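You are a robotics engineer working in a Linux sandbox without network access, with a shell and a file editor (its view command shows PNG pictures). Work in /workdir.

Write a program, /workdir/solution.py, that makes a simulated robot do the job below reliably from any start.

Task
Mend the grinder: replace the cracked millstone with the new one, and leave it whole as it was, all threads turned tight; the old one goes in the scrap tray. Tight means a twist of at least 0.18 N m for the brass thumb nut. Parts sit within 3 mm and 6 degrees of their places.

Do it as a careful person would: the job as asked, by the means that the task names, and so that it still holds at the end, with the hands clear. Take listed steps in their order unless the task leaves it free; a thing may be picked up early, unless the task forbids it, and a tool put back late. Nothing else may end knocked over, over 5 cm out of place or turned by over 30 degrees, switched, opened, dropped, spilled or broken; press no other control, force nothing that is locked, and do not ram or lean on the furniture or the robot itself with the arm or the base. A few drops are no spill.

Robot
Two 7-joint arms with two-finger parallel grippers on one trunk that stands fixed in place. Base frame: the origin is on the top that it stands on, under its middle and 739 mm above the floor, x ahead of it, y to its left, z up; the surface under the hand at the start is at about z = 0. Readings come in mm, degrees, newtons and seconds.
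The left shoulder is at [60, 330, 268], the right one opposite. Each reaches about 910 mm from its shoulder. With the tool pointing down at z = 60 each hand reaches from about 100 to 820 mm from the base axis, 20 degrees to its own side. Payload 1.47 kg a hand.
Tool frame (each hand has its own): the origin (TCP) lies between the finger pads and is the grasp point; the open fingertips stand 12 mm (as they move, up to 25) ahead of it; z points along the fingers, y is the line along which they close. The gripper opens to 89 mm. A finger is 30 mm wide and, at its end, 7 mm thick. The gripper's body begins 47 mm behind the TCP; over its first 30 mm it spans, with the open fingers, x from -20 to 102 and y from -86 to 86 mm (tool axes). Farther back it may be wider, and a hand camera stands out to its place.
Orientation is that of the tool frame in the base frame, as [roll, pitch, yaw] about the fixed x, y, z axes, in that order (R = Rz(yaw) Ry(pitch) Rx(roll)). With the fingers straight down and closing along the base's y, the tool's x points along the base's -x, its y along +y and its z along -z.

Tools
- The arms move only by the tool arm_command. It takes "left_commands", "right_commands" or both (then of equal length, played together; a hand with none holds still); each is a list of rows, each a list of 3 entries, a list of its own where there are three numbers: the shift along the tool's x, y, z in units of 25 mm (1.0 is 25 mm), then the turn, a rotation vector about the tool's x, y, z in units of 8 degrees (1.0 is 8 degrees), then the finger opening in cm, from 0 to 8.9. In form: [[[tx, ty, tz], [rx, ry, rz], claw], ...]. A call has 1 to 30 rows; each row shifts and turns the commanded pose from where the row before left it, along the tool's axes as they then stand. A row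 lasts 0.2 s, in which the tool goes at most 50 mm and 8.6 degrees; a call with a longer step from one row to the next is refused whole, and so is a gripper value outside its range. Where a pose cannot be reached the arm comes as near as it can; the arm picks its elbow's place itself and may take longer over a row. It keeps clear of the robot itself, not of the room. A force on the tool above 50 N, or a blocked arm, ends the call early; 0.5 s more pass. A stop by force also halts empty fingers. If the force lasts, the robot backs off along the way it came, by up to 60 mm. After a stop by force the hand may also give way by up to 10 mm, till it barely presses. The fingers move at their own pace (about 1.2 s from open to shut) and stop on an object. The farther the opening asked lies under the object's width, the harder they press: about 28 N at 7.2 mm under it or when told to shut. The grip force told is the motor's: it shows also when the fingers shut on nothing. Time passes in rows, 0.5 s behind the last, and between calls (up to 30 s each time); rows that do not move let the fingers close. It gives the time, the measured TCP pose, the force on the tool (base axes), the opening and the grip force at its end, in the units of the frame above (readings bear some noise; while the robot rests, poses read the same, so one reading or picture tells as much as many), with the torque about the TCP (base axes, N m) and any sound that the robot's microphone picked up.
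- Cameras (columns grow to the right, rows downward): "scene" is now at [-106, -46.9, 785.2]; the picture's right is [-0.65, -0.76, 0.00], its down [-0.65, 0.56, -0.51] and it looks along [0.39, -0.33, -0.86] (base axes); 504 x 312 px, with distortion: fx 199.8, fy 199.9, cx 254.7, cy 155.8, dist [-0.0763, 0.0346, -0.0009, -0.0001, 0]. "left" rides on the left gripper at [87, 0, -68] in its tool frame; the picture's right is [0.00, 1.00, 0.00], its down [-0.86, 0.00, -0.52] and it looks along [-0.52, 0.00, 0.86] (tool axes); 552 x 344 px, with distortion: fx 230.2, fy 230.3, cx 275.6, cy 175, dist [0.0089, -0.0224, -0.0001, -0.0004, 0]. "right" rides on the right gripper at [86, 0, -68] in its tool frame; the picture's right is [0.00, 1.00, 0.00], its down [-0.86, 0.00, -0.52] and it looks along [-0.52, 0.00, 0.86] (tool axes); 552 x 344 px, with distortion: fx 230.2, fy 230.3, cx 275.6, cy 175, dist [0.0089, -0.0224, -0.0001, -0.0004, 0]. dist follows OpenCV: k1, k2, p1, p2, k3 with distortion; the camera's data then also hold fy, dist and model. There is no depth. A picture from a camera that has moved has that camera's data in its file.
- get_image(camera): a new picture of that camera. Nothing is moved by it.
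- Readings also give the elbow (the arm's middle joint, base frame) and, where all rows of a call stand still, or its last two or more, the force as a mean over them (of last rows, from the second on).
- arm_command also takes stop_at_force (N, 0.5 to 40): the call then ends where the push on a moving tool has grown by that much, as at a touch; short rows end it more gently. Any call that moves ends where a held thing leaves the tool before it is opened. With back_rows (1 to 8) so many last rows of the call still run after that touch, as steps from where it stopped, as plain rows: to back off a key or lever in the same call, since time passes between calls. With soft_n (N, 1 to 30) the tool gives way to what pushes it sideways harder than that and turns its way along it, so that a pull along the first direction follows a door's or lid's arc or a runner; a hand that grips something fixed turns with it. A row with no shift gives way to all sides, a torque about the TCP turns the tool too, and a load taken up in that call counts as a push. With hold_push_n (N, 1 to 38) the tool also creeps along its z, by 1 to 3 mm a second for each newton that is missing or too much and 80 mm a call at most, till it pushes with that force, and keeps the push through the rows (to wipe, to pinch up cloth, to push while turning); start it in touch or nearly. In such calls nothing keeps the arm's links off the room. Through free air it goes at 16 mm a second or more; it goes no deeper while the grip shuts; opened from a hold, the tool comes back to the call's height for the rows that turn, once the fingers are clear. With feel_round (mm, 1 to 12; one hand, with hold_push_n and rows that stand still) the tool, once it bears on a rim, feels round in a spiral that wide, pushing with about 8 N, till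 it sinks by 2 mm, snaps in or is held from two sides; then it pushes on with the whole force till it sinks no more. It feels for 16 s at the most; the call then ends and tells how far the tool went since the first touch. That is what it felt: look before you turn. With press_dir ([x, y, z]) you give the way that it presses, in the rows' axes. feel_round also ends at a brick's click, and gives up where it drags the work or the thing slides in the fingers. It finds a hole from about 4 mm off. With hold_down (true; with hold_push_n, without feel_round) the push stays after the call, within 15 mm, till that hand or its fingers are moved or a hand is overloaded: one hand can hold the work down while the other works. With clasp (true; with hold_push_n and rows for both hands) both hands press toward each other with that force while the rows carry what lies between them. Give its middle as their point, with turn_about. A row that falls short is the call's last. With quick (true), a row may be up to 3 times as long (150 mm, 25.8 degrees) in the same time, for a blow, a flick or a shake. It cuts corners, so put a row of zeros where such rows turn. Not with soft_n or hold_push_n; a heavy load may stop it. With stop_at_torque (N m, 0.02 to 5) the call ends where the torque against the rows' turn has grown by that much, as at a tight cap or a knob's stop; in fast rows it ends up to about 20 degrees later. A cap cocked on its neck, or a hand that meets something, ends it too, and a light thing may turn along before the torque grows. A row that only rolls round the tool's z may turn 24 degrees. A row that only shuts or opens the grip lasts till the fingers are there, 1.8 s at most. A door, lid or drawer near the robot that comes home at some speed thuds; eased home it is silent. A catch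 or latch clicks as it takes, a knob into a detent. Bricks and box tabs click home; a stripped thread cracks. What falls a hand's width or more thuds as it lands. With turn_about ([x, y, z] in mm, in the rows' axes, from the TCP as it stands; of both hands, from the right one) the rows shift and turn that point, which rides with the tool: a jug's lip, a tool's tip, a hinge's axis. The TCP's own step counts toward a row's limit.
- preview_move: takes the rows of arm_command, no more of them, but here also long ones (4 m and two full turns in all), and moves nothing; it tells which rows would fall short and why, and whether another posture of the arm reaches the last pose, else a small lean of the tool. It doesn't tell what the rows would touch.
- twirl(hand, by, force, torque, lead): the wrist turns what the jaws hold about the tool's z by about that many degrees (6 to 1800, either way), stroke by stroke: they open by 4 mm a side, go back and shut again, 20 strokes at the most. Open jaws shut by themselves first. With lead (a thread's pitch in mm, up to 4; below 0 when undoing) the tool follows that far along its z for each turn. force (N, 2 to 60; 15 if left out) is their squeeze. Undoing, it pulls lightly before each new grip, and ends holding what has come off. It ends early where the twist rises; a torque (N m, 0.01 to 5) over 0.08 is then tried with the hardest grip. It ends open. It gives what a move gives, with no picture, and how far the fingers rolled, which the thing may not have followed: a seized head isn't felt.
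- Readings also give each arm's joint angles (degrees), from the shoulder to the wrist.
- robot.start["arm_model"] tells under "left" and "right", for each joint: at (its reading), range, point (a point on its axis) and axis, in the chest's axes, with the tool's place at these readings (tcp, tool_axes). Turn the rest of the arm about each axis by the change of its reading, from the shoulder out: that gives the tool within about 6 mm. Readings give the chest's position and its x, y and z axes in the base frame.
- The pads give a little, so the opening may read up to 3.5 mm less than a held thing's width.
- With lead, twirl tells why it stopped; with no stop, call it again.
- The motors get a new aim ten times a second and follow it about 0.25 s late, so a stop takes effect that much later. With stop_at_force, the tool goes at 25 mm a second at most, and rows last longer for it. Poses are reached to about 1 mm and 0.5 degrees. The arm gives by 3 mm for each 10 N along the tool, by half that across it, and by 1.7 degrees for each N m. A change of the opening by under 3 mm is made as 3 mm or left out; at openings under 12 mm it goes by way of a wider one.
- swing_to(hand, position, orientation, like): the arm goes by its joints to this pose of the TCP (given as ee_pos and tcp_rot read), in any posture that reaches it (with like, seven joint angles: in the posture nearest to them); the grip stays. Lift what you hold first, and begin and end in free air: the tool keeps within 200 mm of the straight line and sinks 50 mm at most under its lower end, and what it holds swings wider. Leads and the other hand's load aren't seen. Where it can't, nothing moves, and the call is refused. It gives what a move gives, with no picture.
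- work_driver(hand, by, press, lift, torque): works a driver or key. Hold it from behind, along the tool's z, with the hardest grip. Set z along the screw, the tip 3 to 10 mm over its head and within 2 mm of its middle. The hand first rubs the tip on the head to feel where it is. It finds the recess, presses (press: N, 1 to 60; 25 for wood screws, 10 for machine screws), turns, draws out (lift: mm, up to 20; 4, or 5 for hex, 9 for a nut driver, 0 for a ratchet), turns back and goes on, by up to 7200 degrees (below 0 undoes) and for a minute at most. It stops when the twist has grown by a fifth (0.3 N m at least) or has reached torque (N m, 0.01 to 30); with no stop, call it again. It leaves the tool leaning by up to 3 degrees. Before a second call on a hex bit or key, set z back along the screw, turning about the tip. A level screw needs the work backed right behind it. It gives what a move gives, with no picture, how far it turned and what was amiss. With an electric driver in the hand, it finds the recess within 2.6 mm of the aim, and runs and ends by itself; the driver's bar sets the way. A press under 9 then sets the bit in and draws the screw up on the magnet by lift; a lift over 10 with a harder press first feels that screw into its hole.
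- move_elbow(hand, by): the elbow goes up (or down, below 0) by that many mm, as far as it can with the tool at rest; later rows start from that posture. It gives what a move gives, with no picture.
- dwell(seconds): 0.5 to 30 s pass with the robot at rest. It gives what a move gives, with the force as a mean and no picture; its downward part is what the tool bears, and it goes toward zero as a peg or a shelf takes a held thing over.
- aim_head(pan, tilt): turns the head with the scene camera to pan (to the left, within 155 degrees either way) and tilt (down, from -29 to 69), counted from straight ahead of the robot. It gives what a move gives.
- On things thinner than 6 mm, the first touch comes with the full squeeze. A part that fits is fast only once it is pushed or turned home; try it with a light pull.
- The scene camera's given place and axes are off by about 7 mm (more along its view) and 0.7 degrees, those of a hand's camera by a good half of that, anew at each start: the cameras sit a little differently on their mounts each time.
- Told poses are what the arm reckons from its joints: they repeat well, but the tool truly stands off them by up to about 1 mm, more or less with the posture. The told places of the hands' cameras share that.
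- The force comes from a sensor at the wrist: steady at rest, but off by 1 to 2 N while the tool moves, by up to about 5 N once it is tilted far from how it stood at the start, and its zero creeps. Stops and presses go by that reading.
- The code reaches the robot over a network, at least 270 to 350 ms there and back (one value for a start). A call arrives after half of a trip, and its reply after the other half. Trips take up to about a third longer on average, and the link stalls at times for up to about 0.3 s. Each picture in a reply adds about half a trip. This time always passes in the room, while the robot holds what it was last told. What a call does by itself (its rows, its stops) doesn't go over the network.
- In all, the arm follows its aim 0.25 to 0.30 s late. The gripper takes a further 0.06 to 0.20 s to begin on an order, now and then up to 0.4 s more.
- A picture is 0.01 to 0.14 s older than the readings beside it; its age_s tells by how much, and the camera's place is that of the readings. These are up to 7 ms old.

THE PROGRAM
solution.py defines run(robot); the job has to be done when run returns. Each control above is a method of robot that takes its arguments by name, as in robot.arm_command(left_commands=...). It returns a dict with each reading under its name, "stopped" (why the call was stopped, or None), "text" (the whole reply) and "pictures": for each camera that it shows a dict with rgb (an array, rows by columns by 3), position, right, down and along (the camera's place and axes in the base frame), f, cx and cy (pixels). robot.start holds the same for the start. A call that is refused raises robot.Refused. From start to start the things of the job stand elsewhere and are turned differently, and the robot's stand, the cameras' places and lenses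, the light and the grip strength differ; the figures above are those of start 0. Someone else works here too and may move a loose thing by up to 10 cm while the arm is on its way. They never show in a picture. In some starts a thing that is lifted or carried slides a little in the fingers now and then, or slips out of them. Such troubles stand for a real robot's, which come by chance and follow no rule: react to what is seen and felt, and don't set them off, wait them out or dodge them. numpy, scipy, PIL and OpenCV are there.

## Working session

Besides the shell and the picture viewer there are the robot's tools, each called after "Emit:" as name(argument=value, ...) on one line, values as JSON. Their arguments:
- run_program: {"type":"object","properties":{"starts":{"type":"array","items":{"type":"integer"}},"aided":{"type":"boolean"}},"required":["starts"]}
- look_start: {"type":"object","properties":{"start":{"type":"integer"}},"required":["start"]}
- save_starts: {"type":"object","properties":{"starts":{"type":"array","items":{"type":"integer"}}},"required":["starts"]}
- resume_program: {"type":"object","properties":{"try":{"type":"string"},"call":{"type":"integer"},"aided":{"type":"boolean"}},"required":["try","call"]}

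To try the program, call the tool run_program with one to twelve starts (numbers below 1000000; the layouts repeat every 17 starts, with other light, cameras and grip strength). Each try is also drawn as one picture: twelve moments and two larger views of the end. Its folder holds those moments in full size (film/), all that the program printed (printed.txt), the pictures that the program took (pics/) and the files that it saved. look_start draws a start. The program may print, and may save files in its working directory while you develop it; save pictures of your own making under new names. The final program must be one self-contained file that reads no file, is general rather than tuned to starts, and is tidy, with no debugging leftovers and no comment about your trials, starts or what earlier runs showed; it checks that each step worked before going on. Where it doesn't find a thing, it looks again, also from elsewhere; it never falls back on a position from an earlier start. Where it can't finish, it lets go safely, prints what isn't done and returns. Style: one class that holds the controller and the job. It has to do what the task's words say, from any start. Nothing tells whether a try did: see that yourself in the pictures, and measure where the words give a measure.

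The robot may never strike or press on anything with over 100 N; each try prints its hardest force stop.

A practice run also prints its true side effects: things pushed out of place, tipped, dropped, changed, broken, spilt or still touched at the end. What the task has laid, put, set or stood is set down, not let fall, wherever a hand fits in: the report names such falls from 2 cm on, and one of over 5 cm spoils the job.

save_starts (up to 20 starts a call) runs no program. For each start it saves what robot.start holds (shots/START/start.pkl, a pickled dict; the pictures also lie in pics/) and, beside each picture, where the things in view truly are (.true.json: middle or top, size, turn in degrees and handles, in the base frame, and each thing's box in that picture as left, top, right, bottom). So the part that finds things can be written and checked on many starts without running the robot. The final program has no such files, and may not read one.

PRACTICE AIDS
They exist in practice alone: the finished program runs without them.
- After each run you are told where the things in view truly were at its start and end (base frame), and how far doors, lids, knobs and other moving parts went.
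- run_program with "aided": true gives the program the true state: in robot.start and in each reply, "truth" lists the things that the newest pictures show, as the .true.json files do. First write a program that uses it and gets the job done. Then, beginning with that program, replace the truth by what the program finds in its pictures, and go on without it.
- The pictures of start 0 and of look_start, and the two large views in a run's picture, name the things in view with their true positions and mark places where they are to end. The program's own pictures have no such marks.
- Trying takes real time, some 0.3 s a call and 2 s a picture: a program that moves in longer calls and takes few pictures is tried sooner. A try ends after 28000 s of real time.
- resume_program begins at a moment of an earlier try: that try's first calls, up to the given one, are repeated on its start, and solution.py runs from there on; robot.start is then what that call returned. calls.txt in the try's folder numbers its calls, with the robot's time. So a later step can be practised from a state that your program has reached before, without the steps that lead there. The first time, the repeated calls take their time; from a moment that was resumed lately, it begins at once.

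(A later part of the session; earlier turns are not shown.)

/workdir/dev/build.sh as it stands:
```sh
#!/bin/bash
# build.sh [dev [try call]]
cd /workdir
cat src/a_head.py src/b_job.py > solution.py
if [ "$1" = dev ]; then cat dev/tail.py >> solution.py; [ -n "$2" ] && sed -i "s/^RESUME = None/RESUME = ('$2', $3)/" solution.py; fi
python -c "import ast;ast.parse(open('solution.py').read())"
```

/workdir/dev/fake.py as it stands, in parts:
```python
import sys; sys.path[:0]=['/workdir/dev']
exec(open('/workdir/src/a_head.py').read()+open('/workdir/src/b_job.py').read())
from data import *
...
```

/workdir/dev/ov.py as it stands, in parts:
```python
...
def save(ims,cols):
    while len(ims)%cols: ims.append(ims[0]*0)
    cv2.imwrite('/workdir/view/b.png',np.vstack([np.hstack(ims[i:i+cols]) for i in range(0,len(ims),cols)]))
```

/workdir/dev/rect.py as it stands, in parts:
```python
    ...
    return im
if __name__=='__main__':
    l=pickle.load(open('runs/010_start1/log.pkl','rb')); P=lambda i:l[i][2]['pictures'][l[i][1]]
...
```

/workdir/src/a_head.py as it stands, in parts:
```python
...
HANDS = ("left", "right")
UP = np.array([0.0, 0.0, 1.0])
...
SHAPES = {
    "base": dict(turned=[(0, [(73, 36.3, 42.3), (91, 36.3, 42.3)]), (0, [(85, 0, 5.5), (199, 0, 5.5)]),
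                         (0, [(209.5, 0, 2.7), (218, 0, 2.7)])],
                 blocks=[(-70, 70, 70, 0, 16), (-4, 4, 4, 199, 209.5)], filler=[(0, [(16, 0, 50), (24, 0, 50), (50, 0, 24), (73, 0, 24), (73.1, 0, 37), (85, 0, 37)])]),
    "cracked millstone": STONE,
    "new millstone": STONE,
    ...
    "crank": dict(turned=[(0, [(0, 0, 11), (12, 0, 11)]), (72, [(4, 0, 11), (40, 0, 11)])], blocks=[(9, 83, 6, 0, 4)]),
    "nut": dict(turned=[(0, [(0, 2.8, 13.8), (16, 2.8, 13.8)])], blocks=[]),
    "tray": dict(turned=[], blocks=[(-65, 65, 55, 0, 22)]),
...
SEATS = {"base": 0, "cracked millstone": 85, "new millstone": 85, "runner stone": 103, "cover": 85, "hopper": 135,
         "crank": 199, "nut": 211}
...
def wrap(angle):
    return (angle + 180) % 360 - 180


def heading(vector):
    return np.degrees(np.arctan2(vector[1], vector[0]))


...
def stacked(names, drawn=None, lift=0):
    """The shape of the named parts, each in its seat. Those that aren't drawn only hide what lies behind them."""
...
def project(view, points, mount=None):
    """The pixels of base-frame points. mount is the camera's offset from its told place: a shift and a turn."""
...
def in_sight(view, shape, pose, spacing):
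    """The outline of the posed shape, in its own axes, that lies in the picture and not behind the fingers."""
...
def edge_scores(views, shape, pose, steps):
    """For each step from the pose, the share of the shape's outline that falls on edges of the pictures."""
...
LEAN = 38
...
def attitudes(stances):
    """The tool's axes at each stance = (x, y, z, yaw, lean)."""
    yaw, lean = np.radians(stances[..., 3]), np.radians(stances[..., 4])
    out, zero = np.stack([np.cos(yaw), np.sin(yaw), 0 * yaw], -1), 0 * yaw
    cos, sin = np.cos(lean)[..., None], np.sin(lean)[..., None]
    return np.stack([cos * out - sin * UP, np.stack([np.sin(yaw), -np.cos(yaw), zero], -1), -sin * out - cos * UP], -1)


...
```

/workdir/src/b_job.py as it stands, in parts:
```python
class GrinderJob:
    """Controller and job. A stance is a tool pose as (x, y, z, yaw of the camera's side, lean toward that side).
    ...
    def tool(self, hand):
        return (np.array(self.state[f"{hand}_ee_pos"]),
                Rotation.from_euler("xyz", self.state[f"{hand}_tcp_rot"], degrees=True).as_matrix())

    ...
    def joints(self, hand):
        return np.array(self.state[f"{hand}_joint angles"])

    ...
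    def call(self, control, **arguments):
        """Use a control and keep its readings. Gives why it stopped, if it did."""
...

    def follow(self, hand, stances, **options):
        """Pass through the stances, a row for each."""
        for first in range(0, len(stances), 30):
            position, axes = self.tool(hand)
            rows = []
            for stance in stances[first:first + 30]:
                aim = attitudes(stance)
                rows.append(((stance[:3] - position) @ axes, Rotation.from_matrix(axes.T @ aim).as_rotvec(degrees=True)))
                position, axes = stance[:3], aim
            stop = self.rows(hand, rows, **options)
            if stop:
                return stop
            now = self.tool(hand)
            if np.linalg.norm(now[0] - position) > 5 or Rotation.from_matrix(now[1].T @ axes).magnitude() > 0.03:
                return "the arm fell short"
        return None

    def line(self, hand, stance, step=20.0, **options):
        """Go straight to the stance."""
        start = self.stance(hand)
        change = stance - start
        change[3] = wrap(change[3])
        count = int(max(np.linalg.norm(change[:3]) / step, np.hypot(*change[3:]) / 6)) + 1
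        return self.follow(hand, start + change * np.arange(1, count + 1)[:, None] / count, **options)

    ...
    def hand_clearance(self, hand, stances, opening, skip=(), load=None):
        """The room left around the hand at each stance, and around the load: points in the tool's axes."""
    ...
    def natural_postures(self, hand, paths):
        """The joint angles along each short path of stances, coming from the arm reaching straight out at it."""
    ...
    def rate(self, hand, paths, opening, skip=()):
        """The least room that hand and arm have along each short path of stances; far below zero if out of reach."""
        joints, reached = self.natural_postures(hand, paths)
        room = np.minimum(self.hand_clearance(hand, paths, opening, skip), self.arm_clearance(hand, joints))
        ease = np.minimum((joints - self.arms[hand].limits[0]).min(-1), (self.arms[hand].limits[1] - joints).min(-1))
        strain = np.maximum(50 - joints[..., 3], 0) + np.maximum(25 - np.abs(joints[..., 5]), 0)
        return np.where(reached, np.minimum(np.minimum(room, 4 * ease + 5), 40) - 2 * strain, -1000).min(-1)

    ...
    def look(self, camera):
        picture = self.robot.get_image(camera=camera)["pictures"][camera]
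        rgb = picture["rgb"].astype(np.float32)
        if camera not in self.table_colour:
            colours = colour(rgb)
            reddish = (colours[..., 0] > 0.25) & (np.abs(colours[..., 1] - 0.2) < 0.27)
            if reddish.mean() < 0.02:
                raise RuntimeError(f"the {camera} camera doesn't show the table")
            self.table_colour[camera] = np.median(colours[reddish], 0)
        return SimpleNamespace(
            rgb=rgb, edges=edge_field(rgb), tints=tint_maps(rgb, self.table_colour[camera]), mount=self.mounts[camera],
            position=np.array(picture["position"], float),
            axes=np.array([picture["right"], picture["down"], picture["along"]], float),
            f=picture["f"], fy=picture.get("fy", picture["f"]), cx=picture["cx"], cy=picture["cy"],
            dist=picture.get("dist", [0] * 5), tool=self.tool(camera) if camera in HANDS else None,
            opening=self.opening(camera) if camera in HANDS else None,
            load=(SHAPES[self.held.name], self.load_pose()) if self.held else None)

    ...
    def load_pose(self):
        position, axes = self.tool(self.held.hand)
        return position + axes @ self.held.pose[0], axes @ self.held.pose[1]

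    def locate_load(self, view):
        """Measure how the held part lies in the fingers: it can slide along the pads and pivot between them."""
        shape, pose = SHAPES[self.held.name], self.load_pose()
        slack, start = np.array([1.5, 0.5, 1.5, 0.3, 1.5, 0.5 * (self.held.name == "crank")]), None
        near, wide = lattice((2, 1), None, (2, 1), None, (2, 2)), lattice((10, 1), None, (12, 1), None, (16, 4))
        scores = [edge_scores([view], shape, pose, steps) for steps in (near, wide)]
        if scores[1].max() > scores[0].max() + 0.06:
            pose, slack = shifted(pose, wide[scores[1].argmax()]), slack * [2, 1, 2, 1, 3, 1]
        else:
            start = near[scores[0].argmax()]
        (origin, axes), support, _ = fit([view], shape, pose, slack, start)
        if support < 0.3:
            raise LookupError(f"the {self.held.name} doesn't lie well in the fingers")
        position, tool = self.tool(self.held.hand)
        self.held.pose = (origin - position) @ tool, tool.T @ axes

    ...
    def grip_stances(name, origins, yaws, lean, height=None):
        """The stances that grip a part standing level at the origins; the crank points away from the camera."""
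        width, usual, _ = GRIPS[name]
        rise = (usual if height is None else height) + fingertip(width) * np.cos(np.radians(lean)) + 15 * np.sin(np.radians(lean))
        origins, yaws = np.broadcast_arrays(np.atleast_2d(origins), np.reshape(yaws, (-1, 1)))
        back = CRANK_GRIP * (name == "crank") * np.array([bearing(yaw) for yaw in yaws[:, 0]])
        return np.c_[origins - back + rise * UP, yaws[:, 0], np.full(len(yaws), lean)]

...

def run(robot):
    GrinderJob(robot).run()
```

```bash
cd /workdir; cat runs/016_start1/log.txt | head -30; cat runs/016_start0/log.txt | cut -c1-220 | head -150
```

```text
#1 6s cmd l n=27 [330.5 201.4 600.2] [-25.7 -31.    0.1] F [-0.3 -0.2 -0.4] Tz 0.03 op 88.9 
#2 12s cmd r n=25 [ 301.3 -151.2  599.8] [ 36.5 -30.9   0.3] F [-0.2  0.3 -1.2] Tz -0.04 op 88.9 
> survey ['base', 'tray', 'new millstone']
  #3 pic left
  #4 pic right
  #5 pic scene
> choose_station
= station right 74
> calibrate right
  #6 arm_command REFUSED row 18 steps farther than a row can; nothing moved
  !! calibrate Refused('row 18 steps farther than a row can; nothing moved') 
Traceback (most recent call last):
  File "solution.py", line 1349, in run
    try: job.run()
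         ~~~~~~~^^
  File "solution.py", line 1226, in run
    self.calibrate(self.worker)
    ~~~~~~~~~~~~~~^^^^^^^^^^^^^
  File "solution.py", line 1331, in f
    try: r = f0(self, *a, **k)
             ~~^^^^^^^^^^^^^^^
  File "solution.py", line 788, in calibrate
    self.travel(hand, stance)
    ~~~~~~~~~~~^^^^^^^^^^^^^^
  File "solution.py", line 667, in travel
    self.cross(hand, goal)
    ~~~~~~~~~~^^^^^^^^^^^^
  File "solution.py", line 676, in cross
    stop = self.follow(hand, path)
  File "solution.py", line 504, in follow
#1 5s cmd l n=22 [239.   88.8 599.4] [-53.5 -30.9   0.1] F [ 0.3 -0.4 -0.2] Tz -0.03 op 88.7 
#2 11s cmd r n=25 [ 305.6 -503.6  599.5] [-35.1 -31.1   0. ] F [-0.1 -0.7 -2.3] Tz 0.04 op 88.7 
> survey ['base', 'tray', 'new millstone']
  #3 pic left
  #4 pic right
  #5 pic scene
> choose_station
= station right 45
> calibrate right
  #6 30s cmd r n=19 [ 201.3 -186.4  296.7] [45.2 -0.1  0. ] F [ 0.   0.1 -0.2] Tz 0.0 op 88.7 
  #7 32s swing_to r  [ 202.1 -187.   295.3] [45.2 -0.   0. ] F [-0.3 -0.3 -0.1] Tz 0.0 op 88.7 
  #8 pic right
  #9 35s cmd r n=1 [ 200.4 -190.8  280.2] [45.2 -0.1  0. ] F [-0.2  0.1 -0.1] Tz 0.0 op 88.7 
  #10 pic right
  #11 38s swing_to r  [ 200.4 -190.6  280.2] [59.1 -0.   0.1] F [ 0.   0.1 -0.2] Tz 0.0 op 88.7 
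  #12 pic right
  #13 42s swing_to r  [ 200.3 -190.5  280.1] [90.3 -0.1  0. ] F [ 0.2  0.  -0.3] Tz 0.0 op 88.7 
  #14 pic right
  #15 47s swing_to r  [ 200.3 -190.5  280. ] [133.1  -0.1  -0. ] F [-0.1  0.  -0.1] Tz 0.0 op 88.7 
  #16 pic right
  #17 55s swing_to r  [ 200.4 -190.6  279.7] [-42.9  -0.   -0. ] F [-0.1  0.   0.1] Tz -0.01 op 88.7 
  #18 pic right
  #19 63s swing_to r  [ 200.4 -190.5  279.5] [45.4 -0.  -0. ] F [ 0.1 -0.2  0. ] Tz -0.01 op 88.7 
  #20 65s cmd r n=6 [ 200.8 -190.8  290.1] [45.  38.2  0.1] F [ 1.4 -1.8 -1.2] Tz -0.2 op 88.7 
  #21 pic right
= mount [ 1.6  2.6  4.3  0.3  0.5 -0.1] base at [ 201.3 -194.6    0.3] yaw -45.1 tilt 0.0 ERR [-0.9  0.1  0.3] true yaw -45.0 tilt 0 {'match': 0.66, 'fit': 0.78}
> choose_station
= station right 44
> take_off nut
  #22 73s cmd r n=6 [ 200.7 -195.   288.1] [43.8 -0.2  0.1] F [ 0.1  0.  -0.2] Tz 0.0 op 48.8 
  #23 pic right
  = locate_base base at [ 201.2 -194.5    0.3] yaw -45.0 tilt 0.0 ERR [-1.   0.2  0.3] true yaw -45.0 tilt 0 {'match': 0.78, 'fit': 0.82}  0.2s
  = locate_mounted nut at [ 201.1 -194.4  210.9] yaw -45.0 tilt 0.0 ERR [-0.9  0.3 -0.1] true yaw -45.0 tilt 0 {'fit': 0.67}  0.0s
  #24 75s cmd r n=2 [ 200.9 -194.7  263.3] [43.8 -0.1  0.1] F [-0.2 -0.1  0.1] Tz 0.0 op 48.8 
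  #25 78s cmd r n=6 stop_at_force=4 [ 201.7 -193.8  238.2] [43.8 -0.1 -0.4] F [ 0.  -0.3  0.2] Tz 0.0 op 48.8 
  > unscrew
    #26 85s twirl r by=-40 force=40 lead=-1 [ 201.7 -193.8  238.4] [83.9 -0.2 -0.3] F [-0.3 -0.1  0.1] Tz 0.0 op 42.0 
         fingers rolled: -40.0 | strokes: 1
    #27 87s cmd r n=7 [ 201.5 -193.9  238.5] [-41.4   0.    0. ] F [ 0.  -0.6 -0.4] Tz 0.0 op 39.3 
    #28 88s cmd r n=1 [ 201.3 -194.3  238.2] [-45.9   0.1   0.1] F [ 0.4  0.  -0.1] Tz 0.0 op 39.3 
    #29 90s cmd r n=1 [ 201.5 -194.2  238.1] [-45.9   0.1  -0. ] F [ 1.5  1.2 -0.1] Tz 0.0 op 28.1 
    #30 93s cmd r n=10 [ 201.7 -194.3  238.6] [134.2  -0.1  -0.1] F [-1.2 -1.3  0.4] Tz 0.02 op 28.1 
    #31 94s cmd r n=10 stop_at_force=4 [ 201.6 -194.3  238.6] [134.   -0.   -0.1] F [-0.7 -1.2 -0.2] Tz 0.02 op 28.1 STOP stopped in row 4 (right hand): the force on the tool changed
    #32 96s cmd r n=1 [ 201.6 -194.3  238.5] [134.   -0.   -0.1] F [-0.1 -0.1 -0.1] Tz 0.0 op 38.8 
    #33 98s cmd r n=9 [ 201.2 -194.4  238.5] [-41.4   0.1  -0.1] F [ 0.  -0.1  0. ] Tz 0.0 op 38.8 
    #34 99s cmd r n=1 [ 200.7 -195.   239.1] [-46.    0.4   0. ] F [-0.1 -0.3 -0.1] Tz 0.0 op 38.8 
    #35 101s cmd r n=1 [ 201.1 -194.5  238.2] [-45.9   0.4  -0.2] F [ 2.4  1.9 -0.3] Tz -0.01 op 28.1 
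    #36 104s cmd r n=10 [ 201.6 -194.8  238.5] [134.   -0.1  -0.1] F [0.5 0.9 0.6] Tz 0.02 op 27.5 
    #37 106s cmd r n=10 stop_at_force=4 [ 201.6 -194.8  238.4] [133.8  -0.1  -0.1] F [-0.9 -1.3  0.1] Tz 0.02 op 27.5 STOP stopped in row 4 (right hand): the force on the tool changed
    #38 107s cmd r n=1 [ 201.8 -194.9  238.3] [133.8  -0.1  -0.1] F [0.  0.  0.2] Tz 0.0 op 38.8 
    #39 110s cmd r n=9 [ 200.9 -194.6  238.4] [-41.5  -0.    0.4] F [0. 0. 0.] Tz 0.0 op 38.8 
    #40 111s cmd r n=1 [ 201.  -194.7  239.6] [-45.9   0.1  -0.4] F [ 0.1 -0.2 -0.1] Tz 0.0 op 38.8 
    #41 113s cmd r n=1 [ 201.2 -194.6  239.6] [-45.9   0.1  -0.4] F [1.6 1.3 0. ] Tz 0.0 op 28.1 
    #42 115s cmd r n=10 [ 201.4 -194.6  240. ] [134.5  -0.3   0.1] F [-2.1 -1.7  3.7] Tz -0.03 op 27.5 
    #43 118s cmd r n=10 stop_at_force=4 [ 201.4 -194.6  240. ] [134.1  -0.3   0.1] F [-0.5 -0.4 -0.2] Tz 0.03 op 27.5 STOP stopped in row 6 (right hand): the force on the tool changed
    #44 119s cmd r n=1 [ 201.4 -194.6  239.9] [134.1  -0.3   0.1] F [ 0.1 -0.1  0. ] Tz 0.0 op 38.8 
    #45 122s cmd r n=9 [ 201.3 -194.7  239.8] [-41.6   0.4  -0.2] F [ 0.1 -0.3  0. ] Tz 0.0 op 38.8 
    #46 123s cmd r n=1 [ 201.2 -194.3  239.8] [-45.8  -0.1  -0.3] F [ 0.1 -0.4  0.1] Tz 0.0 op 38.8 
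    #47 124s cmd r n=1 [ 201.2 -194.4  239.9] [-45.7  -0.   -0.3] F [-0.4 -1.1  0.4] Tz 0.01 op 27.5 
    #48 127s cmd r n=10 [ 201.5 -194.4  240.5] [134.4   0.2   0.1] F [-1.6 -1.   2.6] Tz -0.03 op 27.5 
    #49 130s cmd r n=10 stop_at_force=4 [ 201.5 -194.4  240.5] [134.2   0.2   0.2] F [-0.7 -0.2  0.1] Tz 0.02 op 27.5 STOP stopped in row 6 (right hand): the force on the tool changed
    #50 131s cmd r n=1 [ 201.5 -194.4  240.4] [134.2   0.2   0.2] F [-0.2 -0.2  0.2] Tz -0.01 op 38.8 
    #51 134s cmd r n=9 [ 201.2 -193.9  240.7] [-41.5  -0.1   0.1] F [ 0.2 -0.1  0. ] Tz -0.01 op 38.8 
    #52 135s cmd r n=1 [ 201.1 -195.5  239.5] [-45.7   0.1  -0.5] F [ 0.  -0.3 -0.4] Tz 0.0 op 38.8 
    #53 137s cmd r n=1 [ 201.6 -194.8  239.6] [-45.7   0.1  -0.5] F [ 2.2  1.6 -0.1] Tz 0.0 op 27.5 
    #54 140s cmd r n=10 [ 201.2 -194.3  239.9] [134.5  -0.1   0.4] F [-0.4 -0.8  0.1] Tz 0.0 op 27.5 
    #55 141s cmd r n=10 stop_at_force=4 [ 201.2 -194.3  239.9] [134.3  -0.1   0.4] F [-0.2 -0.7 -0.1] Tz 0.03 op 27.5 STOP stopped in row 4 (right hand): the force on the tool changed
    #56 143s cmd r n=1 [ 201.2 -194.3  239.9] [134.3  -0.1   0.4] F [-0.1 -0.7  0. ] Tz 0.0 op 38.4 
    #57 146s cmd r n=9 [ 200.6 -194.6  239.3] [-41.6  -0.4  -0. ] F [ 0.1 -0.3 -0.2] Tz 0.0 op 38.4 
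    #58 147s cmd r n=1 [ 201.1 -194.4  241.5] [-45.9   0.4  -0.1] F [0.2 0.1 0.3] Tz 0.0 op 38.4 
    #59 148s cmd r n=1 [ 201.1 -194.4  241.4] [-45.9   0.4  -0.1] F [0.5 0.2 0.3] Tz 0.01 op 27.5 
    #60 151s cmd r n=10 [ 201.5 -194.7  241.8] [134.3  -0.2   0.1] F [-2.2 -1.4  3.1] Tz -0.01 op 27.5 
    #61 153s cmd r n=10 stop_at_force=4 [ 201.5 -194.7  241.8] [134.   -0.2   0.1] F [-0.6 -0.9 -0.2] Tz 0.02 op 27.5 STOP stopped in row 6 (right hand): the force on the tool changed
    #62 155s cmd r n=1 [ 201.5 -194.7  241.8] [134.   -0.2   0.1] F [-0.3 -0.6 -0.1] Tz 0.0 op 38.8 
    #63 158s cmd r n=9 [ 201.4 -194.6  241.9] [-41.3   0.3  -0.3] F [-0.2 -0.3  0.1] Tz 0.0 op 38.8 
    #64 159s cmd r n=1 [ 201.7 -194.4  240.6] [-46.1  -0.    0.2] F [ 0.  -0.6 -0.2] Tz 0.0 op 38.8 
    #65 160s cmd r n=1 [ 201.6 -194.4  240.6] [-46.1  -0.    0.3] F [-0.2 -0.7  0.2] Tz -0.01 op 27.5 
    #66 163s cmd r n=10 [ 201.4 -194.3  241.1] [133.8   0.1   0.1] F [-0.8 -0.2  0.2] Tz 0.0 op 27.5 
    #67 165s cmd r n=10 stop_at_force=4 [ 201.4 -194.3  241.1] [133.8   0.1   0.1] F [-0.3 -0.5 -0.1] Tz 0.02 op 27.5 STOP stopped in row 5 (right hand): the force on the tool changed
    #68 166s cmd r n=1 [ 201.5 -194.3  241.1] [133.8   0.1   0.1] F [ 0.  -0.4 -0.2] Tz 0.0 op 38.4 
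    #69 169s cmd r n=9 [ 201.4 -194.1  240.9] [-41.3  -0.2   0.2] F [-0.1 -0.5 -0.1] Tz 0.0 op 38.4 
    #70 170s cmd r n=1 [ 200.4 -194.9  241.7] [-46.   0.  -0.] F [-0.3 -0.6  0. ] Tz 0.0 op 38.4 
    #71 172s cmd r n=1 [ 201.2 -194.1  242.1] [-45.9   0.   -0.2] F [ 2.   1.7 -0.2] Tz 0.0 op 27.5 
    #72 175s cmd r n=10 [ 201.7 -194.7  242.6] [134.4   0.1  -0.1] F [ 2.4 -0.5  1.8] Tz -0.03 op 27.5 
    #73 177s cmd r n=10 stop_at_force=4 [ 201.7 -194.7  242.6] [134.5   0.1  -0. ] F [-0.6 -1.2  0.5] Tz 0.03 op 27.5 STOP stopped in row 6 (right hand): the force on the tool changed
    #74 178s cmd r n=1 [ 200.9 -194.   242.6] [133.9  -0.3  -0.1] F [-0.1 -0.5 -0.2] Tz 0.0 op 38.8 
    #75 181s cmd r n=9 [ 200.5 -194.3  242.8] [-41.3   0.1   0. ] F [-0.1 -0.4  0.1] Tz 0.0 op 38.8 
    #76 182s cmd r n=1 [ 201.6 -195.4  242.2] [-45.7   0.1  -0. ] F [ 0.  -0.2 -0.2] Tz 0.0 op 38.8 
    #77 183s cmd r n=1 [ 202.  -195.1  242.3] [-45.6   0.1  -0.1] F [ 1.4  1.4 -0.1] Tz 0.0 op 27.5 
    #78 186s cmd r n=10 [ 201.5 -194.4  242.5] [134.6  -0.3   0.1] F [-1.6  1.1  3.3] Tz -0.03 op 26.0 
    #79 188s cmd r n=10 stop_at_force=4 [ 201.4 -194.4  242.5] [134.2  -0.2   0.1] F [ 0.3 -0.3 -0.2] Tz 0.03 op 26.0 STOP stopped in row 6 (right hand): the force on the tool changed
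    #80 190s cmd r n=1 [ 201.4 -194.4  242.4] [134.2  -0.2   0.1] F [ 0.2 -0.4 -0.2] Tz 0.0 op 39.3 
    #81 192s cmd r n=9 [ 201.3 -194.   243.3] [-41.5  -0.1  -0.1] F [ 0.  -0.8 -0.3] Tz 0.0 op 39.3 
    #82 194s cmd r n=1 [ 200.8 -195.4  242.1] [-45.7  -0.1  -0. ] F [-0.3 -0.4  0.1] Tz 0.0 op 39.3 
    #83 195s cmd r n=1 [ 201.6 -194.7  242.1] [-45.7   0.   -0.1] F [1.8 1.7 0. ] Tz -0.01 op 26.0 
    #84 198s cmd r n=10 [ 201.7 -194.8  242.6] [133.9  -0.4  -0. ] F [1.6 2.  1.9] Tz -0.01 op 26.0 
    #85 200s cmd r n=10 stop_at_force=4 [ 201.7 -194.8  242.6] [134.   -0.4   0.1] F [0.5 0.1 0.3] Tz -0.01 op 26.0 STOP stopped in row 6 (right hand): the force on the tool changed
    #86 202s cmd r n=1 [ 201.7 -194.8  242.6] [134.   -0.4   0.1] F [ 0.1 -0.4  0. ] Tz 0.0 op 39.3 
    #87 204s cmd r n=9 [ 201.8 -195.   242.9] [-41.4   0.1   0.1] F [ 0.1 -0.3 -0.1] Tz 0.0 op 39.3 
    #88 206s cmd r n=1 [ 200.7 -194.4  242.9] [-46.2   0.1   0.1] F [-0.2 -0.5  0.2] Tz 0.0 op 39.3 
    #89 207s cmd r n=1 [ 201.1 -194.1  242.9] [-46.2   0.2  -0. ] F [1.8 1.1 0.3] Tz 0.0 op 26.0 
    #90 210s cmd r n=10 [ 201.8 -194.9  243.1] [134.2   0.1   0.1] F [ 1.5 -3.3  0.7] Tz -0.02 op 26.0 
    #91 212s cmd r n=10 stop_at_force=4 [ 201.7 -194.8  243.1] [134.5   0.2   0.1] F [ 2.1 -3.8  0.5] Tz -0.01 op 26.0 STOP stopped in row 5 (right hand): the force on the tool changed
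    #92 214s cmd r n=1 [ 201.7 -194.8  243.1] [134.6   0.1   0.1] F [-0.4 -0.4  0. ] Tz 0.0 op 39.3 
    #93 217s cmd r n=9 [ 200.5 -194.8  243.5] [-42.3  -0.2  -0.1] F [-0.5 -0.6 -0.2] Tz 0.0 op 39.3 
    #94 218s cmd r n=1 [ 200.9 -193.7  243.5] [-46.    0.1  -0.1] F [ 0.  -0.3  0.2] Tz 0.0 op 39.3 
    #95 220s cmd r n=1 [ 200.8 -193.9  243.4] [-45.9   0.1  -0.1] F [-0.7 -0.7  0.2] Tz -0.01 op 26.0 
    #96 222s cmd r n=10 [ 201.6 -194.6  243.4] [134.7  -0.1   0. ] F [ 0.4 -4.1  1.2] Tz -0.01 op 26.0 
    #97 225s cmd r n=10 stop_at_force=4 [ 201.1 -193.8  249.1] [134.3  -0.3   0. ] F [ 0.1 -0.8 -0.9] Tz -0.01 op 26.0 
  > withdraw
    #98 228s cmd r n=8 stop_at_force=12 [ 201.2 -194.6  288.7] [134.2  -0.3   0. ] F [ 0.  -0.8 -0.6] Tz 0.0 op 26.0 
    #99 pic right
    = locate_base base at [ 201.7 -194.6    0.4] yaw -45.1 tilt 0.0 ERR [-0.9 -0.1  0.4] true yaw -45.0 tilt 0 {'match': 0.79, 'fit': 0.73}  0.2s
> park
  > set_down
    #100 233s cmd r n=17 [339.7 -80.3 111.9] [41.7 -0.1 -0.2] F [ 0.1 -0.3 -0.3] Tz -0.02 op 26.0 
    #101 pic right
    = locate_load nut at [332.9 -86.3  76.9] yaw 41.7 tilt 5.1 ERR [-8.8 -0.  -8.1] true yaw -115.0 tilt 0 {'fit': 0.62} off [-9.1  0.1 34.9] 0.0s
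    #102 235s cmd r n=2 [343.7 -76.3  75.4] [41.8 -4.8  0.2] F [-0.3 -0.4 -0.5] Tz 0.0 op 26.0 
    #103 241s cmd r n=24 stop_at_force=2.0 [344.8 -75.8  29.3] [41.7 -5.2  0.1] F [-0.2 -0.4 -0.7] Tz 0.0 op 26.0 
    !! set_down LookupError("the nut didn't meet the table where it should") 
  !! park LookupError("the nut didn't meet the table where it should") 
Traceback (most recent call last):
  File "solution.py", line 1349, in run
    try: job.run()
         ~~~~~~~^^
  File "solution.py", line 1231, in run
    self.park()
    ~~~~~~~~~^^
  File "solution.py", line 1331, in f
    try: r = f0(self, *a, **k)
             ~~^^^^^^^^^^^^^^^
  File "solution.py", line 1025, in park
    self.set_down(self.choose_spot(name, [(hand, lean)] + (needs or [])))
    ~~~~~~~~~~~~~^^^^^^^^^^^^^^^^^^^^^^^^^^^^^^^^^^^^^^^^^^^^^^^^^^^^^^^^
  File "solution.py", line 1331, in f
    try: r = f0(self, *a, **k)
             ~~^^^^^^^^^^^^^^^
  File "solution.py", line 1014, in set_down
    raise LookupError(f"the {name} didn't meet the table where it should")
LookupError: the nut didn't meet the table where it should
```

```bash
cd /workdir; cat > dev/rp.py <<'EOF'
"""Replay helpers: contexts of the locate calls of a dev run."""
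import sys,pickle,copy; sys.path[:0]=['/workdir/dev']
exec(open('/workdir/src/a_head.py').read()+open('/workdir/src/b_job.py').read())
np.set_printoptions(precision=1, suppress=True, linewidth=220)
import re
_t=open('/workdir/dev/tail.py').read(); exec(_t[_t.index('TRUE ='):_t.index('def run(robot)')])
class Fake:
    Refused=ValueError
    def __init__(s,start): s.start=start; s.next=None
    def get_image(s,camera): return s.next
_c={}
def load(run):
    if run not in _c: _c.clear(); _c[run]=pickle.load(open(f'/workdir/runs/{run}/log.pkl','rb'))
    return _c[run]
def setup(run,c):
    L=load(run)['log']; r=Fake(L[0][2]); j=GrinderJob(r); c=copy.deepcopy(c)
    j.state.update(c['state']); j.stack=c['stack']; j.places=c['places']; j.held=c['held']; j.worker=c['worker']; j.mounts=c['mounts']; j.table_colour=c['colour']
    n=c['call']
    while L[n][0]!='get_image': n-=1
    r.next=L[n][2]; r.truth=c['truth']; return j,j.look(L[n][1]['camera']),r
def overlay(v,items,sc=4,size=(70,70),centre=None,gam=0.6,flip=True,sp=2.5,txt=''):
    allp=[]
    for shape,pose in items:
        P,_=in_sight(v,shape,pose,sp); allp.append(project(v,P@pose[1].T+pose[0]))
    c=(allp[0].min(0)+allp[0].max(0))/2 if centre is None else centre
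    M=np.array([[-sc,0,sc*(size[0]+c[0])],[0,-sc,sc*(size[1]+c[1])]],float)
    im=cv2.warpAffine((255*(v.rgb[...,::-1]/255.)**gam).astype(np.uint8),M,(int(2*sc*size[0]),int(2*sc*size[1])),flags=cv2.INTER_CUBIC)
    for q,col in zip(allp,[(255,255,0),(0,0,255),(0,255,0)]):
        for u in q@M[:,:2].T+M[:,2]: cv2.circle(im,(int(round(u[0])),int(round(u[1]))),1,col,-1)
    cv2.putText(im,txt,(4,14),0,0.5,(0,255,255),1)
    return im
def save(ims,cols):
    while len(ims)%cols: ims.append(ims[0]*0)
    cv2.imwrite('/workdir/view/b.png',np.vstack([np.hstack(ims[i:i+cols]) for i in range(0,len(ims),cols)]))
def show(run,c,sc=3,size=(80,80)):
    j,v,r=setup(run,c); items=[]
    name='base' if c['fn']=='locate_base' else j.held.name if c['fn']=='locate_load' else c['args'][0]
    shape=stacked(j.stack,['base']) if name=='base' else stacked(j.stack,[name],-SEATS[name]) if c['fn']=='locate_mounted' else SHAPES[name]
    prior=j.load_pose() if c['fn']=='locate_load' else (j.places['base'][0]+SEATS[name]*UP,j.places['base'][1]) if c['fn']=='locate_mounted' else j.places[name]
    if 'result' in c: items.append((shape,c['result'][1]))
    items.append((shape,prior))
    return overlay(v,items,sc,size,txt=f"{run} #{c['call']} {c['fn'][7:]} {name}")
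if __name__=='__main__':
    ims=[]; sc=float(sys.argv[1]); 
    for a in sys.argv[2:]:
        run,calls=a.split(':')
        for k in calls.split(','):
            for c in load(run)['ctx']:
                if c['call']==int(re.sub('[a-z]','',k)) and (k[-1].isdigit() or (c['fn']+'_t')[7]==k[-1]): ims.append(show(run,c,sc,(240/sc,240/sc)))
    save(ims,min(3,len(ims)))
EOF
python dev/rp.py 3 016_start0:101,99,23m
```

```text
(no output)
```

View /workdir/view/b.png

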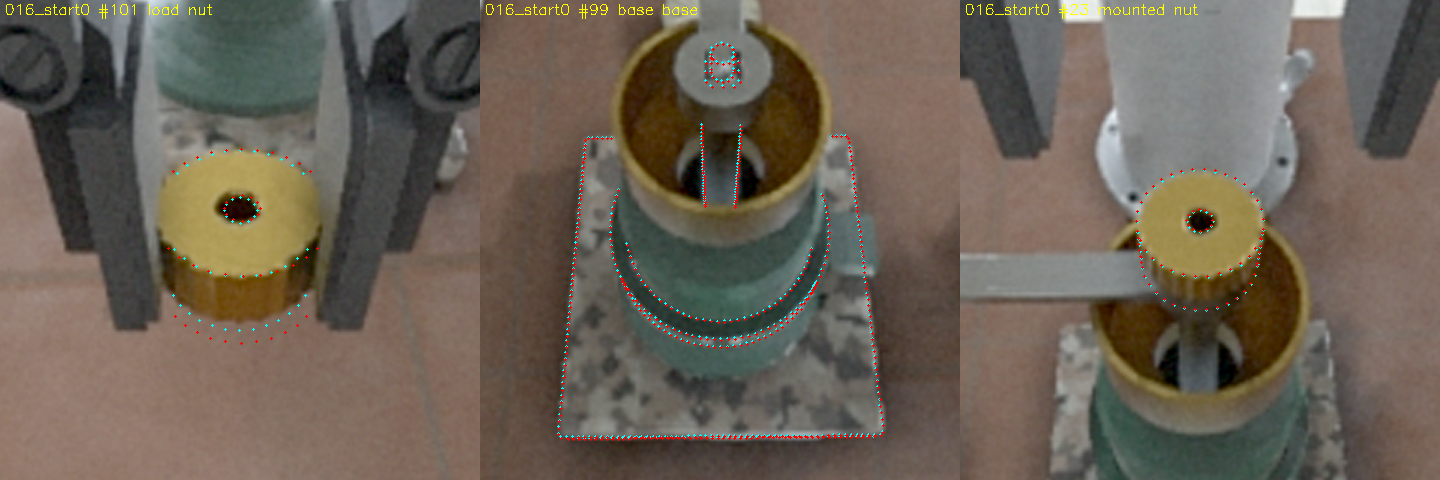

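```bash
cd /workdir; python - <<'EOF'
import sys; sys.path.insert(0,'dev')
from rp import *
L=load('016_start0'); cs=[c for c in L['ctx']]
j,v,r=setup('016_start0',[c for c in cs if c['call']==23][1])
# side view #21
r.next=L['log'][21][2]; j.state.update(L['log'][20][2]); v2=j.look('right')
pose=j.places['base'][0]+211*UP,j.places['base'][1]
ims=[]
for zz in (5,6):
  sh=dict(turned=[(0,[(0,2.8,7),(zz,2.8,7)]),(0,[(zz,2.8,13.8),(16,2.8,13.8)])],blocks=[])
  for vv in (v,v2): ims.append(overlay(vv,[(sh,pose)],7,(35,35),sp=4))
save(ims,2)
EOF
```

```text
(no output)
```

View /workdir/view/b.png

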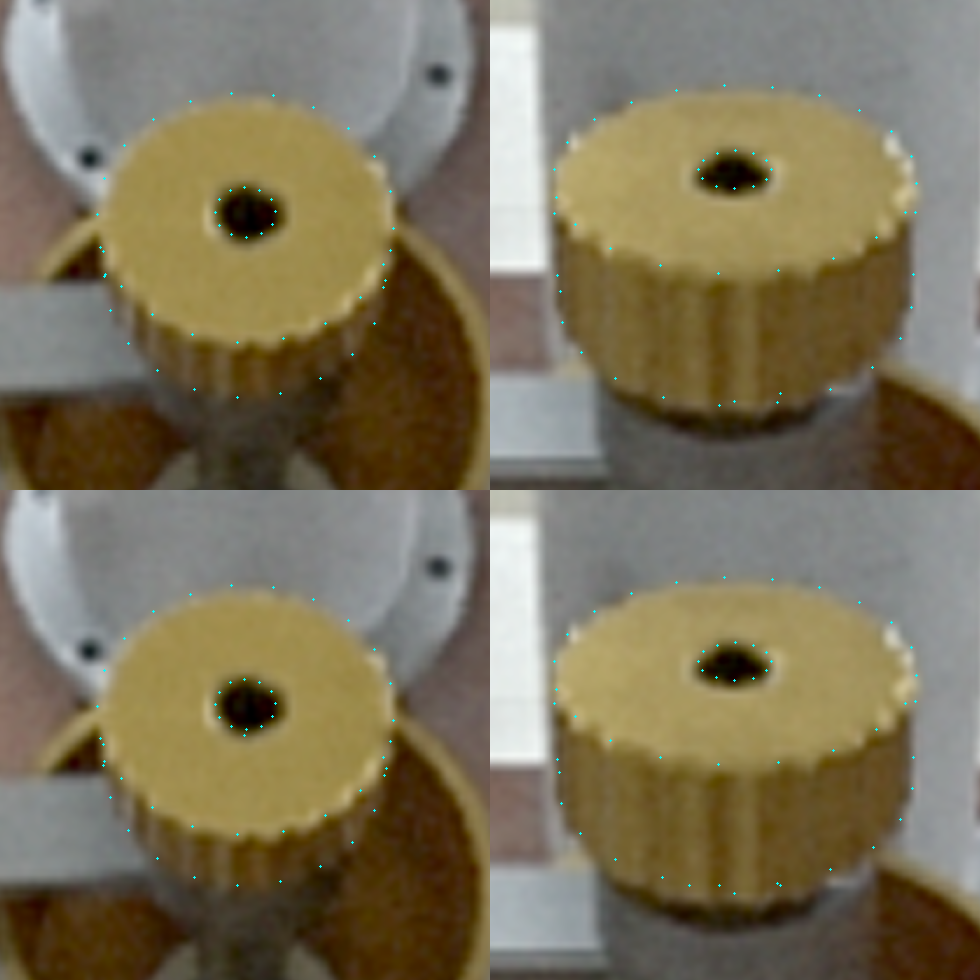

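```bash
cd /workdir; python - <<'EOF'
p='src/a_head.py'; s=open(p).read()
s=s.replace('''dict(turned=[(0, [(0, 2.8, 13.8), (16, 2.8, 13.8)])], blocks=[])''','''dict(turned=[(0, [(0, 0, 9), (4.5, 0, 9)]), (0, [(4.5, 3, 13.7), (16, 3, 13.7)])], blocks=[])''')
open(p,'w').write(s)
p='src/b_job.py'; s=open(p).read()
old=s[s.index('    def follow(self'):s.index('    def line(self')]
new='''    def follow(self, hand, stances, **options):
        """Pass through the stances, a row for each; more where the step is too long for one."""
        path = [self.stance(hand)]
        for stance in stances:
            change = np.r_[stance[:3] - path[-1][:3], wrap(stance[3:] - path[-1][3:])]
            count = int(max(np.linalg.norm(change[:3]) / 44, np.hypot(*change[3:]) / 7.5)) + 1
            path += list(path[-1] + change * np.arange(1, count + 1)[:, None] / count)
        for part in np.array_split(path[1:], (len(path) - 2) // 30 + 1) if len(stances) else ():
            position, axes = self.tool(hand)
            rows = []
            for stance in part:
                aim = attitudes(stance)
                rows.append(((stance[:3] - position) @ axes, Rotation.from_matrix(axes.T @ aim).as_rotvec(degrees=True)))
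                position, axes = stance[:3], aim
            stop = self.rows(hand, rows, **options)
            if stop:
                return stop
            now = self.tool(hand)
            if np.linalg.norm(now[0] - position) > 5 or Rotation.from_matrix(now[1].T @ axes).magnitude() > 0.03:
                return "the arm fell short"
        return None

'''
s=s.replace(old,new)
s=s.replace('''        scores = [edge_scores([view], shape, pose, steps) for steps in (near, wide)]
''','''        scores = [edge_scores([view], shape, pose, steps) - np.abs(steps) @ [0.008, 0, 0.004, 0, 0.002, 0]
                  for steps in (near, wide)]
''').replace("scores[1].max() > scores[0].max() + 0.06","scores[1].max() > scores[0].max() + 0.03")
open(p,'w').write(s)
EOF
cat > dev/replay.py <<'EOF'
"""Run the job offline against a run's recorded replies, up to a call."""
from rp import *
class End(Exception): pass
class Replay:
    Refused=ValueError
    def __init__(s,run,upto): s.L=load(run)['log']; s.start=s.L[0][2]; s.n=0; s.upto=min(upto,len(s.L)-1)
    def __getattr__(s,name):
        def f(**k):
            if s.n>=s.upto: raise End
            s.n+=1; nm,_,rep=s.L[s.n]; assert nm==name,(s.n,nm,name)
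            if isinstance(rep,str): raise ValueError(rep)
            return rep
        return f
def replay(run,upto):
    j=GrinderJob(Replay(run,upto))
    try: j.run()
    except End: pass
    return j
EOF
cd dev; python - <<'EOF'
from replay import *
j=replay('016_start1',5)
print(j.places, j.joints('left'), j.joints('right'))
origin,axes=j.places['base']
for hand in HANDS:
    azimuth = heading(origin - j.arms[hand].points[0])
    tops = [j.grip_stances("nut", origin + SEATS["nut"] * UP, azimuth + np.array([0, -90, 90]), 0), j.grip_stances("crank", origin + SEATS["crank"] * UP, heading(-axes[:, 0]), 0)]
    P=np.vstack(tops)[:, None] + np.outer([55, 0], np.eye(5)[2])
    print(hand,azimuth,j.rate(hand, P, 50, ["base"]), j.hand_clearance(hand,P,50,['base']).T, j.natural_postures(hand,P)[0][:,1])
    offs = np.arange(-150, 151, 15)
    low = j.grip_stances("new millstone", origin + SEATS["new millstone"] * UP, azimuth + offs, LEAN)
    print(j.rate(hand, low[:, None] + np.outer([170, 85, 0], np.eye(5)[2]), 89, ["base"]))
EOF
```

```text
{'base': (array([189., 120.,   0.]), array([[-0.,  1.,  0.],
       [-1., -0.,  0.],
       [ 0.,  0.,  1.]])), 'tray': (array([ 178.2, -166.2,    0. ]), array([[ 0.3, -1. ,  0. ],
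       [ 1. ,  0.3,  0. ],
       [ 0. ,  0. ,  1. ]])), 'new millstone': (array([273.,  -3.,   0.]), array([[1., 0., 0.],
       [0., 1., 0.],
       [0., 0., 1.]]))} [ 15.6 -39.4   3.4  97.9   5.8  90.7  -5.3] [ 16.5 -39.9   7.3  97.6  11.2  91.5  -9.9]
left -58.45800124853156 [18.5 26.6 15.7 23. ] [[149.9 117.  119.2 109. ]
 [135.6 103.4 104.7  92.7]] [[ 58.5 -47.4  -0.  153.5   0.   73.9   0. ]
 [ 75.9 -48.9 -13.7 153.2 -10.7  75.1 -78.9]
 [ 41.  -48.9  13.7 153.2  10.7  75.1  78.9]
 [ 33.1 -45.   23.6 151.7  17.4  71.6 134.7]]
[-1000.  -1000.     10.2    19.1    11.1    -7.3   -26.1   -43.1   -50.6   -40.    -22.3    -3.5    14.8    19.1    19.1    19.1    19.1    19.1     0.5 -1000.  -1000. ]
right 74.01593390925656 [40. 40. 40. 40.] [[114.1 141.2 108.4 116. ]
 [ 93.6 128.5  88.6  99.7]] [[ 74.   -0.6  -0.  116.    0.   64.6   0. ]
 [ 66.   -0.6   8.  116.    0.1  64.6  89.9]
 [ 82.   -0.6  -8.  116.   -0.1  64.6 -89.9]
 [ 74.8  -5.   -1.8 123.2  -0.2  61.9 -16.8]]
[-1000.    -25.4    -6.6    11.8    19.1    19.1    19.1    19.1    19.1    19.1    19.1    19.1    19.1    15.7    19.1    19.1    12.3    11.1    18.6    14.1 -1000. ]
```

```bash
cd /workdir; dev/build.sh dev
```

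```text
(no output)
```

Emit:
run_program(starts=[0,1,8,12], aided=true)

```text
start 0: the program ran to its end; ended at 429 s after 192 calls; force stops 0; side effects: none; picture: runs/017_start0/film.png
truly, at the start (base frame, mm): new millstone middle [309.0, -299.0, 9.0], turned 163.0 degrees; grey runner stone middle [202.0, -194.0, 112.0], turned -45.0 degrees; stone cover middle [202.0, -194.0, 116.0], turned -45.0 degrees; grinder hopper middle [202.0, -194.0, 163.0], turned -45.0 degrees; grinder crank middle [228.0, -221.0, 219.0], turned -45.0 degrees; brass thumb nut middle [202.0, -194.0, 219.0], turned -45.0 degrees; scrap top [393.0, -468.0, 4.0], turned 135.0 degrees
truly, at the end (base frame, mm): new millstone middle [309.0, -299.0, 9.0], turned 163.0 degrees; grey runner stone middle [310.0, 161.0, 9.0], turned 4.0 degrees; stone cover middle [100.0, 132.0, 31.0], turned -63.0 degrees; grinder hopper middle [370.0, 40.0, 28.0], turned -38.0 degrees; grinder crank middle [206.0, 35.0, 20.0], turned -112.0 degrees; brass thumb nut middle [341.0, -80.0, 8.0], turned -104.0 degrees; cracked millstone middle [393.0, -468.0, 13.0], turned -114.0 degrees; scrap top [393.0, -468.0, 4.0], turned 135.0 degrees; scrap tray middle [393.0, -468.0, 11.0], turned 135.0 degrees; grinder leaflet middle [614.0, -279.0, 133.0], turned -48.0 degrees; grinder base middle [202.0, -194.0, 109.0], turned -45.0 degrees
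k(hand))
    ~~~~~~~~~~~^^^^^^^^^^^^^^^^^^^^^^^
  File "solution.py", line 1337, in f
    try: r = f0(self, *a, **k)
             ~~^^^^^^^^^^^^^^^
  File "solution.py", line 829, in locate
    raise LookupError(f"the {name} isn't where it was")
LookupError: the cracked millstone isn't where it was

calls 193 time 428.4 cpu 32

start 1: the program ran to its end; ended at 276 s after 122 calls; force stops 0; side effects: none; picture: runs/017_start1/film.png
truly, at the start (base frame, mm): new millstone middle [279.0, -9.0, 9.0], turned -13.0 degrees; grey runner stone middle [205.0, 120.0, 112.0], turned -90.0 degrees; stone cover middle [205.0, 120.0, 116.0], turned -90.0 degrees; grinder hopper middle [205.0, 120.0, 163.0], turned -90.0 degrees; grinder crank middle [205.0, 82.0, 219.0], turned -90.0 degrees; brass thumb nut middle [205.0, 120.0, 219.0], turned -90.0 degrees; scrap top [186.0, -175.0, 4.0], turned -106.0 degrees; grinder leaflet middle [545.0, -140.0, 133.0], turned -102.0 degrees; grinder base middle [205.0, 120.0, 109.0], turned -90.0 degrees; scrap tray middle [186.0, -175.0, 11.0], turned -106.0 degrees
truly, at the end (base frame, mm): new millstone middle [279.0, -9.0, 9.0], turned -13.0 degrees; stone cover middle [205.0, 120.0, 116.0], turned -90.0 degrees; grinder hopper middle [205.0, 120.0, 163.0], turned -90.0 degrees; grinder crank middle [399.0, -513.0, 20.0], turned 154.0 degrees; brass thumb nut middle [370.0, 159.0, 8.0], turned -145.0 degrees; scrap top [186.0, -175.0, 4.0], turned -106.0 degrees; grinder leaflet middle [545.0, -140.0, 133.0], turned -102.0 degrees; scrap tray middle [186.0, -175.0, 11.0], turned -106.0 degrees
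call("arm_command", **{f"{hand}_commands": commands}, **options)
           ~~~~~~~~~^^^^^^^^^^^^^^^^^^^^^^^^^^^^^^^^^^^^^^^^^^^^^^^^^^^^^^^^^^^^
  File "solution.py", line 486, in call
    raise LookupError(f"the {name} slipped out of the fingers")
LookupError: the crank slipped out of the fingers

calls 123 time 275.6 cpu 29

start 8: the program ran to its end; ended at 319 s after 143 calls; force stops 0; side effects: pm hopper is still touched; picture: runs/017_start8/film.png
truly, at the start (base frame, mm): new millstone middle [424.0, 77.0, 9.0], turned 84.0 degrees; grey runner stone middle [265.0, 131.0, 112.0], turned 45.0 degrees; stone cover middle [265.0, 131.0, 116.0], turned 45.0 degrees; grinder hopper middle [265.0, 131.0, 163.0], turned 45.0 degrees; grinder crank middle [292.0, 157.0, 219.0], turned 45.0 degrees; brass thumb nut middle [265.0, 131.0, 219.0], turned 45.0 degrees; scrap top [528.0, 283.0, 4.0], turned 66.0 degrees; grinder leaflet middle [350.0, 543.0, 133.0], turned 60.0 degrees; grinder base middle [265.0, 131.0, 109.0], turned 45.0 degrees
truly, at the end (base frame, mm): new millstone middle [424.0, 77.0, 9.0], turned 84.0 degrees; stone cover middle [264.0, 130.0, 116.0], turned 45.0 degrees; grinder hopper middle [251.0, -170.0, 78.0], turned 51.0 degrees; grinder crank middle [349.0, -84.0, 20.0], turned 126.0 degrees; brass thumb nut middle [220.0, -50.0, 8.0], turned 157.0 degrees; scrap top [528.0, 283.0, 4.0], turned 66.0 degrees; grinder base middle [265.0, 130.0, 109.0], turned 45.0 degrees
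^^^^^^^^^^^^^^^^^
  File "solution.py", line 1337, in f
    try: r = f0(self, *a, **k)
             ~~^^^^^^^^^^^^^^^
  File "solution.py", line 1020, in set_down
    raise LookupError(f"the {name} didn't meet the table where it should")
LookupError: the hopper didn't meet the table where it should

calls 144 time 319.1 cpu 29

start 12: the program ran to its end; ended at 275 s after 121 calls; force stops 0; side effects: pm crank is still touched; picture: runs/017_start12/film.png
truly, at the start (base frame, mm): new millstone middle [147.0, 29.0, 9.0], turned 1.0 degrees; stone cover middle [155.0, 170.0, 116.0], turned -90.0 degrees; grinder hopper middle [155.0, 170.0, 163.0], turned -90.0 degrees; grinder crank middle [155.0, 132.0, 219.0], turned -90.0 degrees; brass thumb nut middle [155.0, 170.0, 219.0], turned -90.0 degrees; scrap top [8.0, -147.0, 4.0], turned -108.0 degrees; grinder leaflet middle [515.0, -77.0, 133.0], turned -91.0 degrees; grinder base middle [155.0, 170.0, 109.0], turned -90.0 degrees
truly, at the end (base frame, mm): new millstone middle [147.0, 29.0, 9.0], turned 1.0 degrees; stone cover middle [154.0, 170.0, 116.0], turned -90.0 degrees; grinder hopper middle [154.0, 170.0, 163.0], turned -90.0 degrees; grinder crank middle [363.0, 286.0, 23.0], turned 172.0 degrees; brass thumb nut middle [310.0, -50.0, 8.0], turned -153.0 degrees; scrap top [8.0, -147.0, 4.0], turned -108.0 degrees; grinder base middle [154.0, 170.0, 109.0], turned -90.0 degrees; grinder leaflet middle [515.0, -77.0, 133.0], turned -91.0 degrees
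^^^^^^^^^^^^^^^^^^
  File "solution.py", line 1337, in f
    try: r = f0(self, *a, **k)
             ~~^^^^^^^^^^^^^^^
  File "solution.py", line 1020, in set_down
    raise LookupError(f"the {name} didn't meet the table where it should")
LookupError: the crank didn't meet the table where it should

calls 122 time 274.9 cpu 28
```

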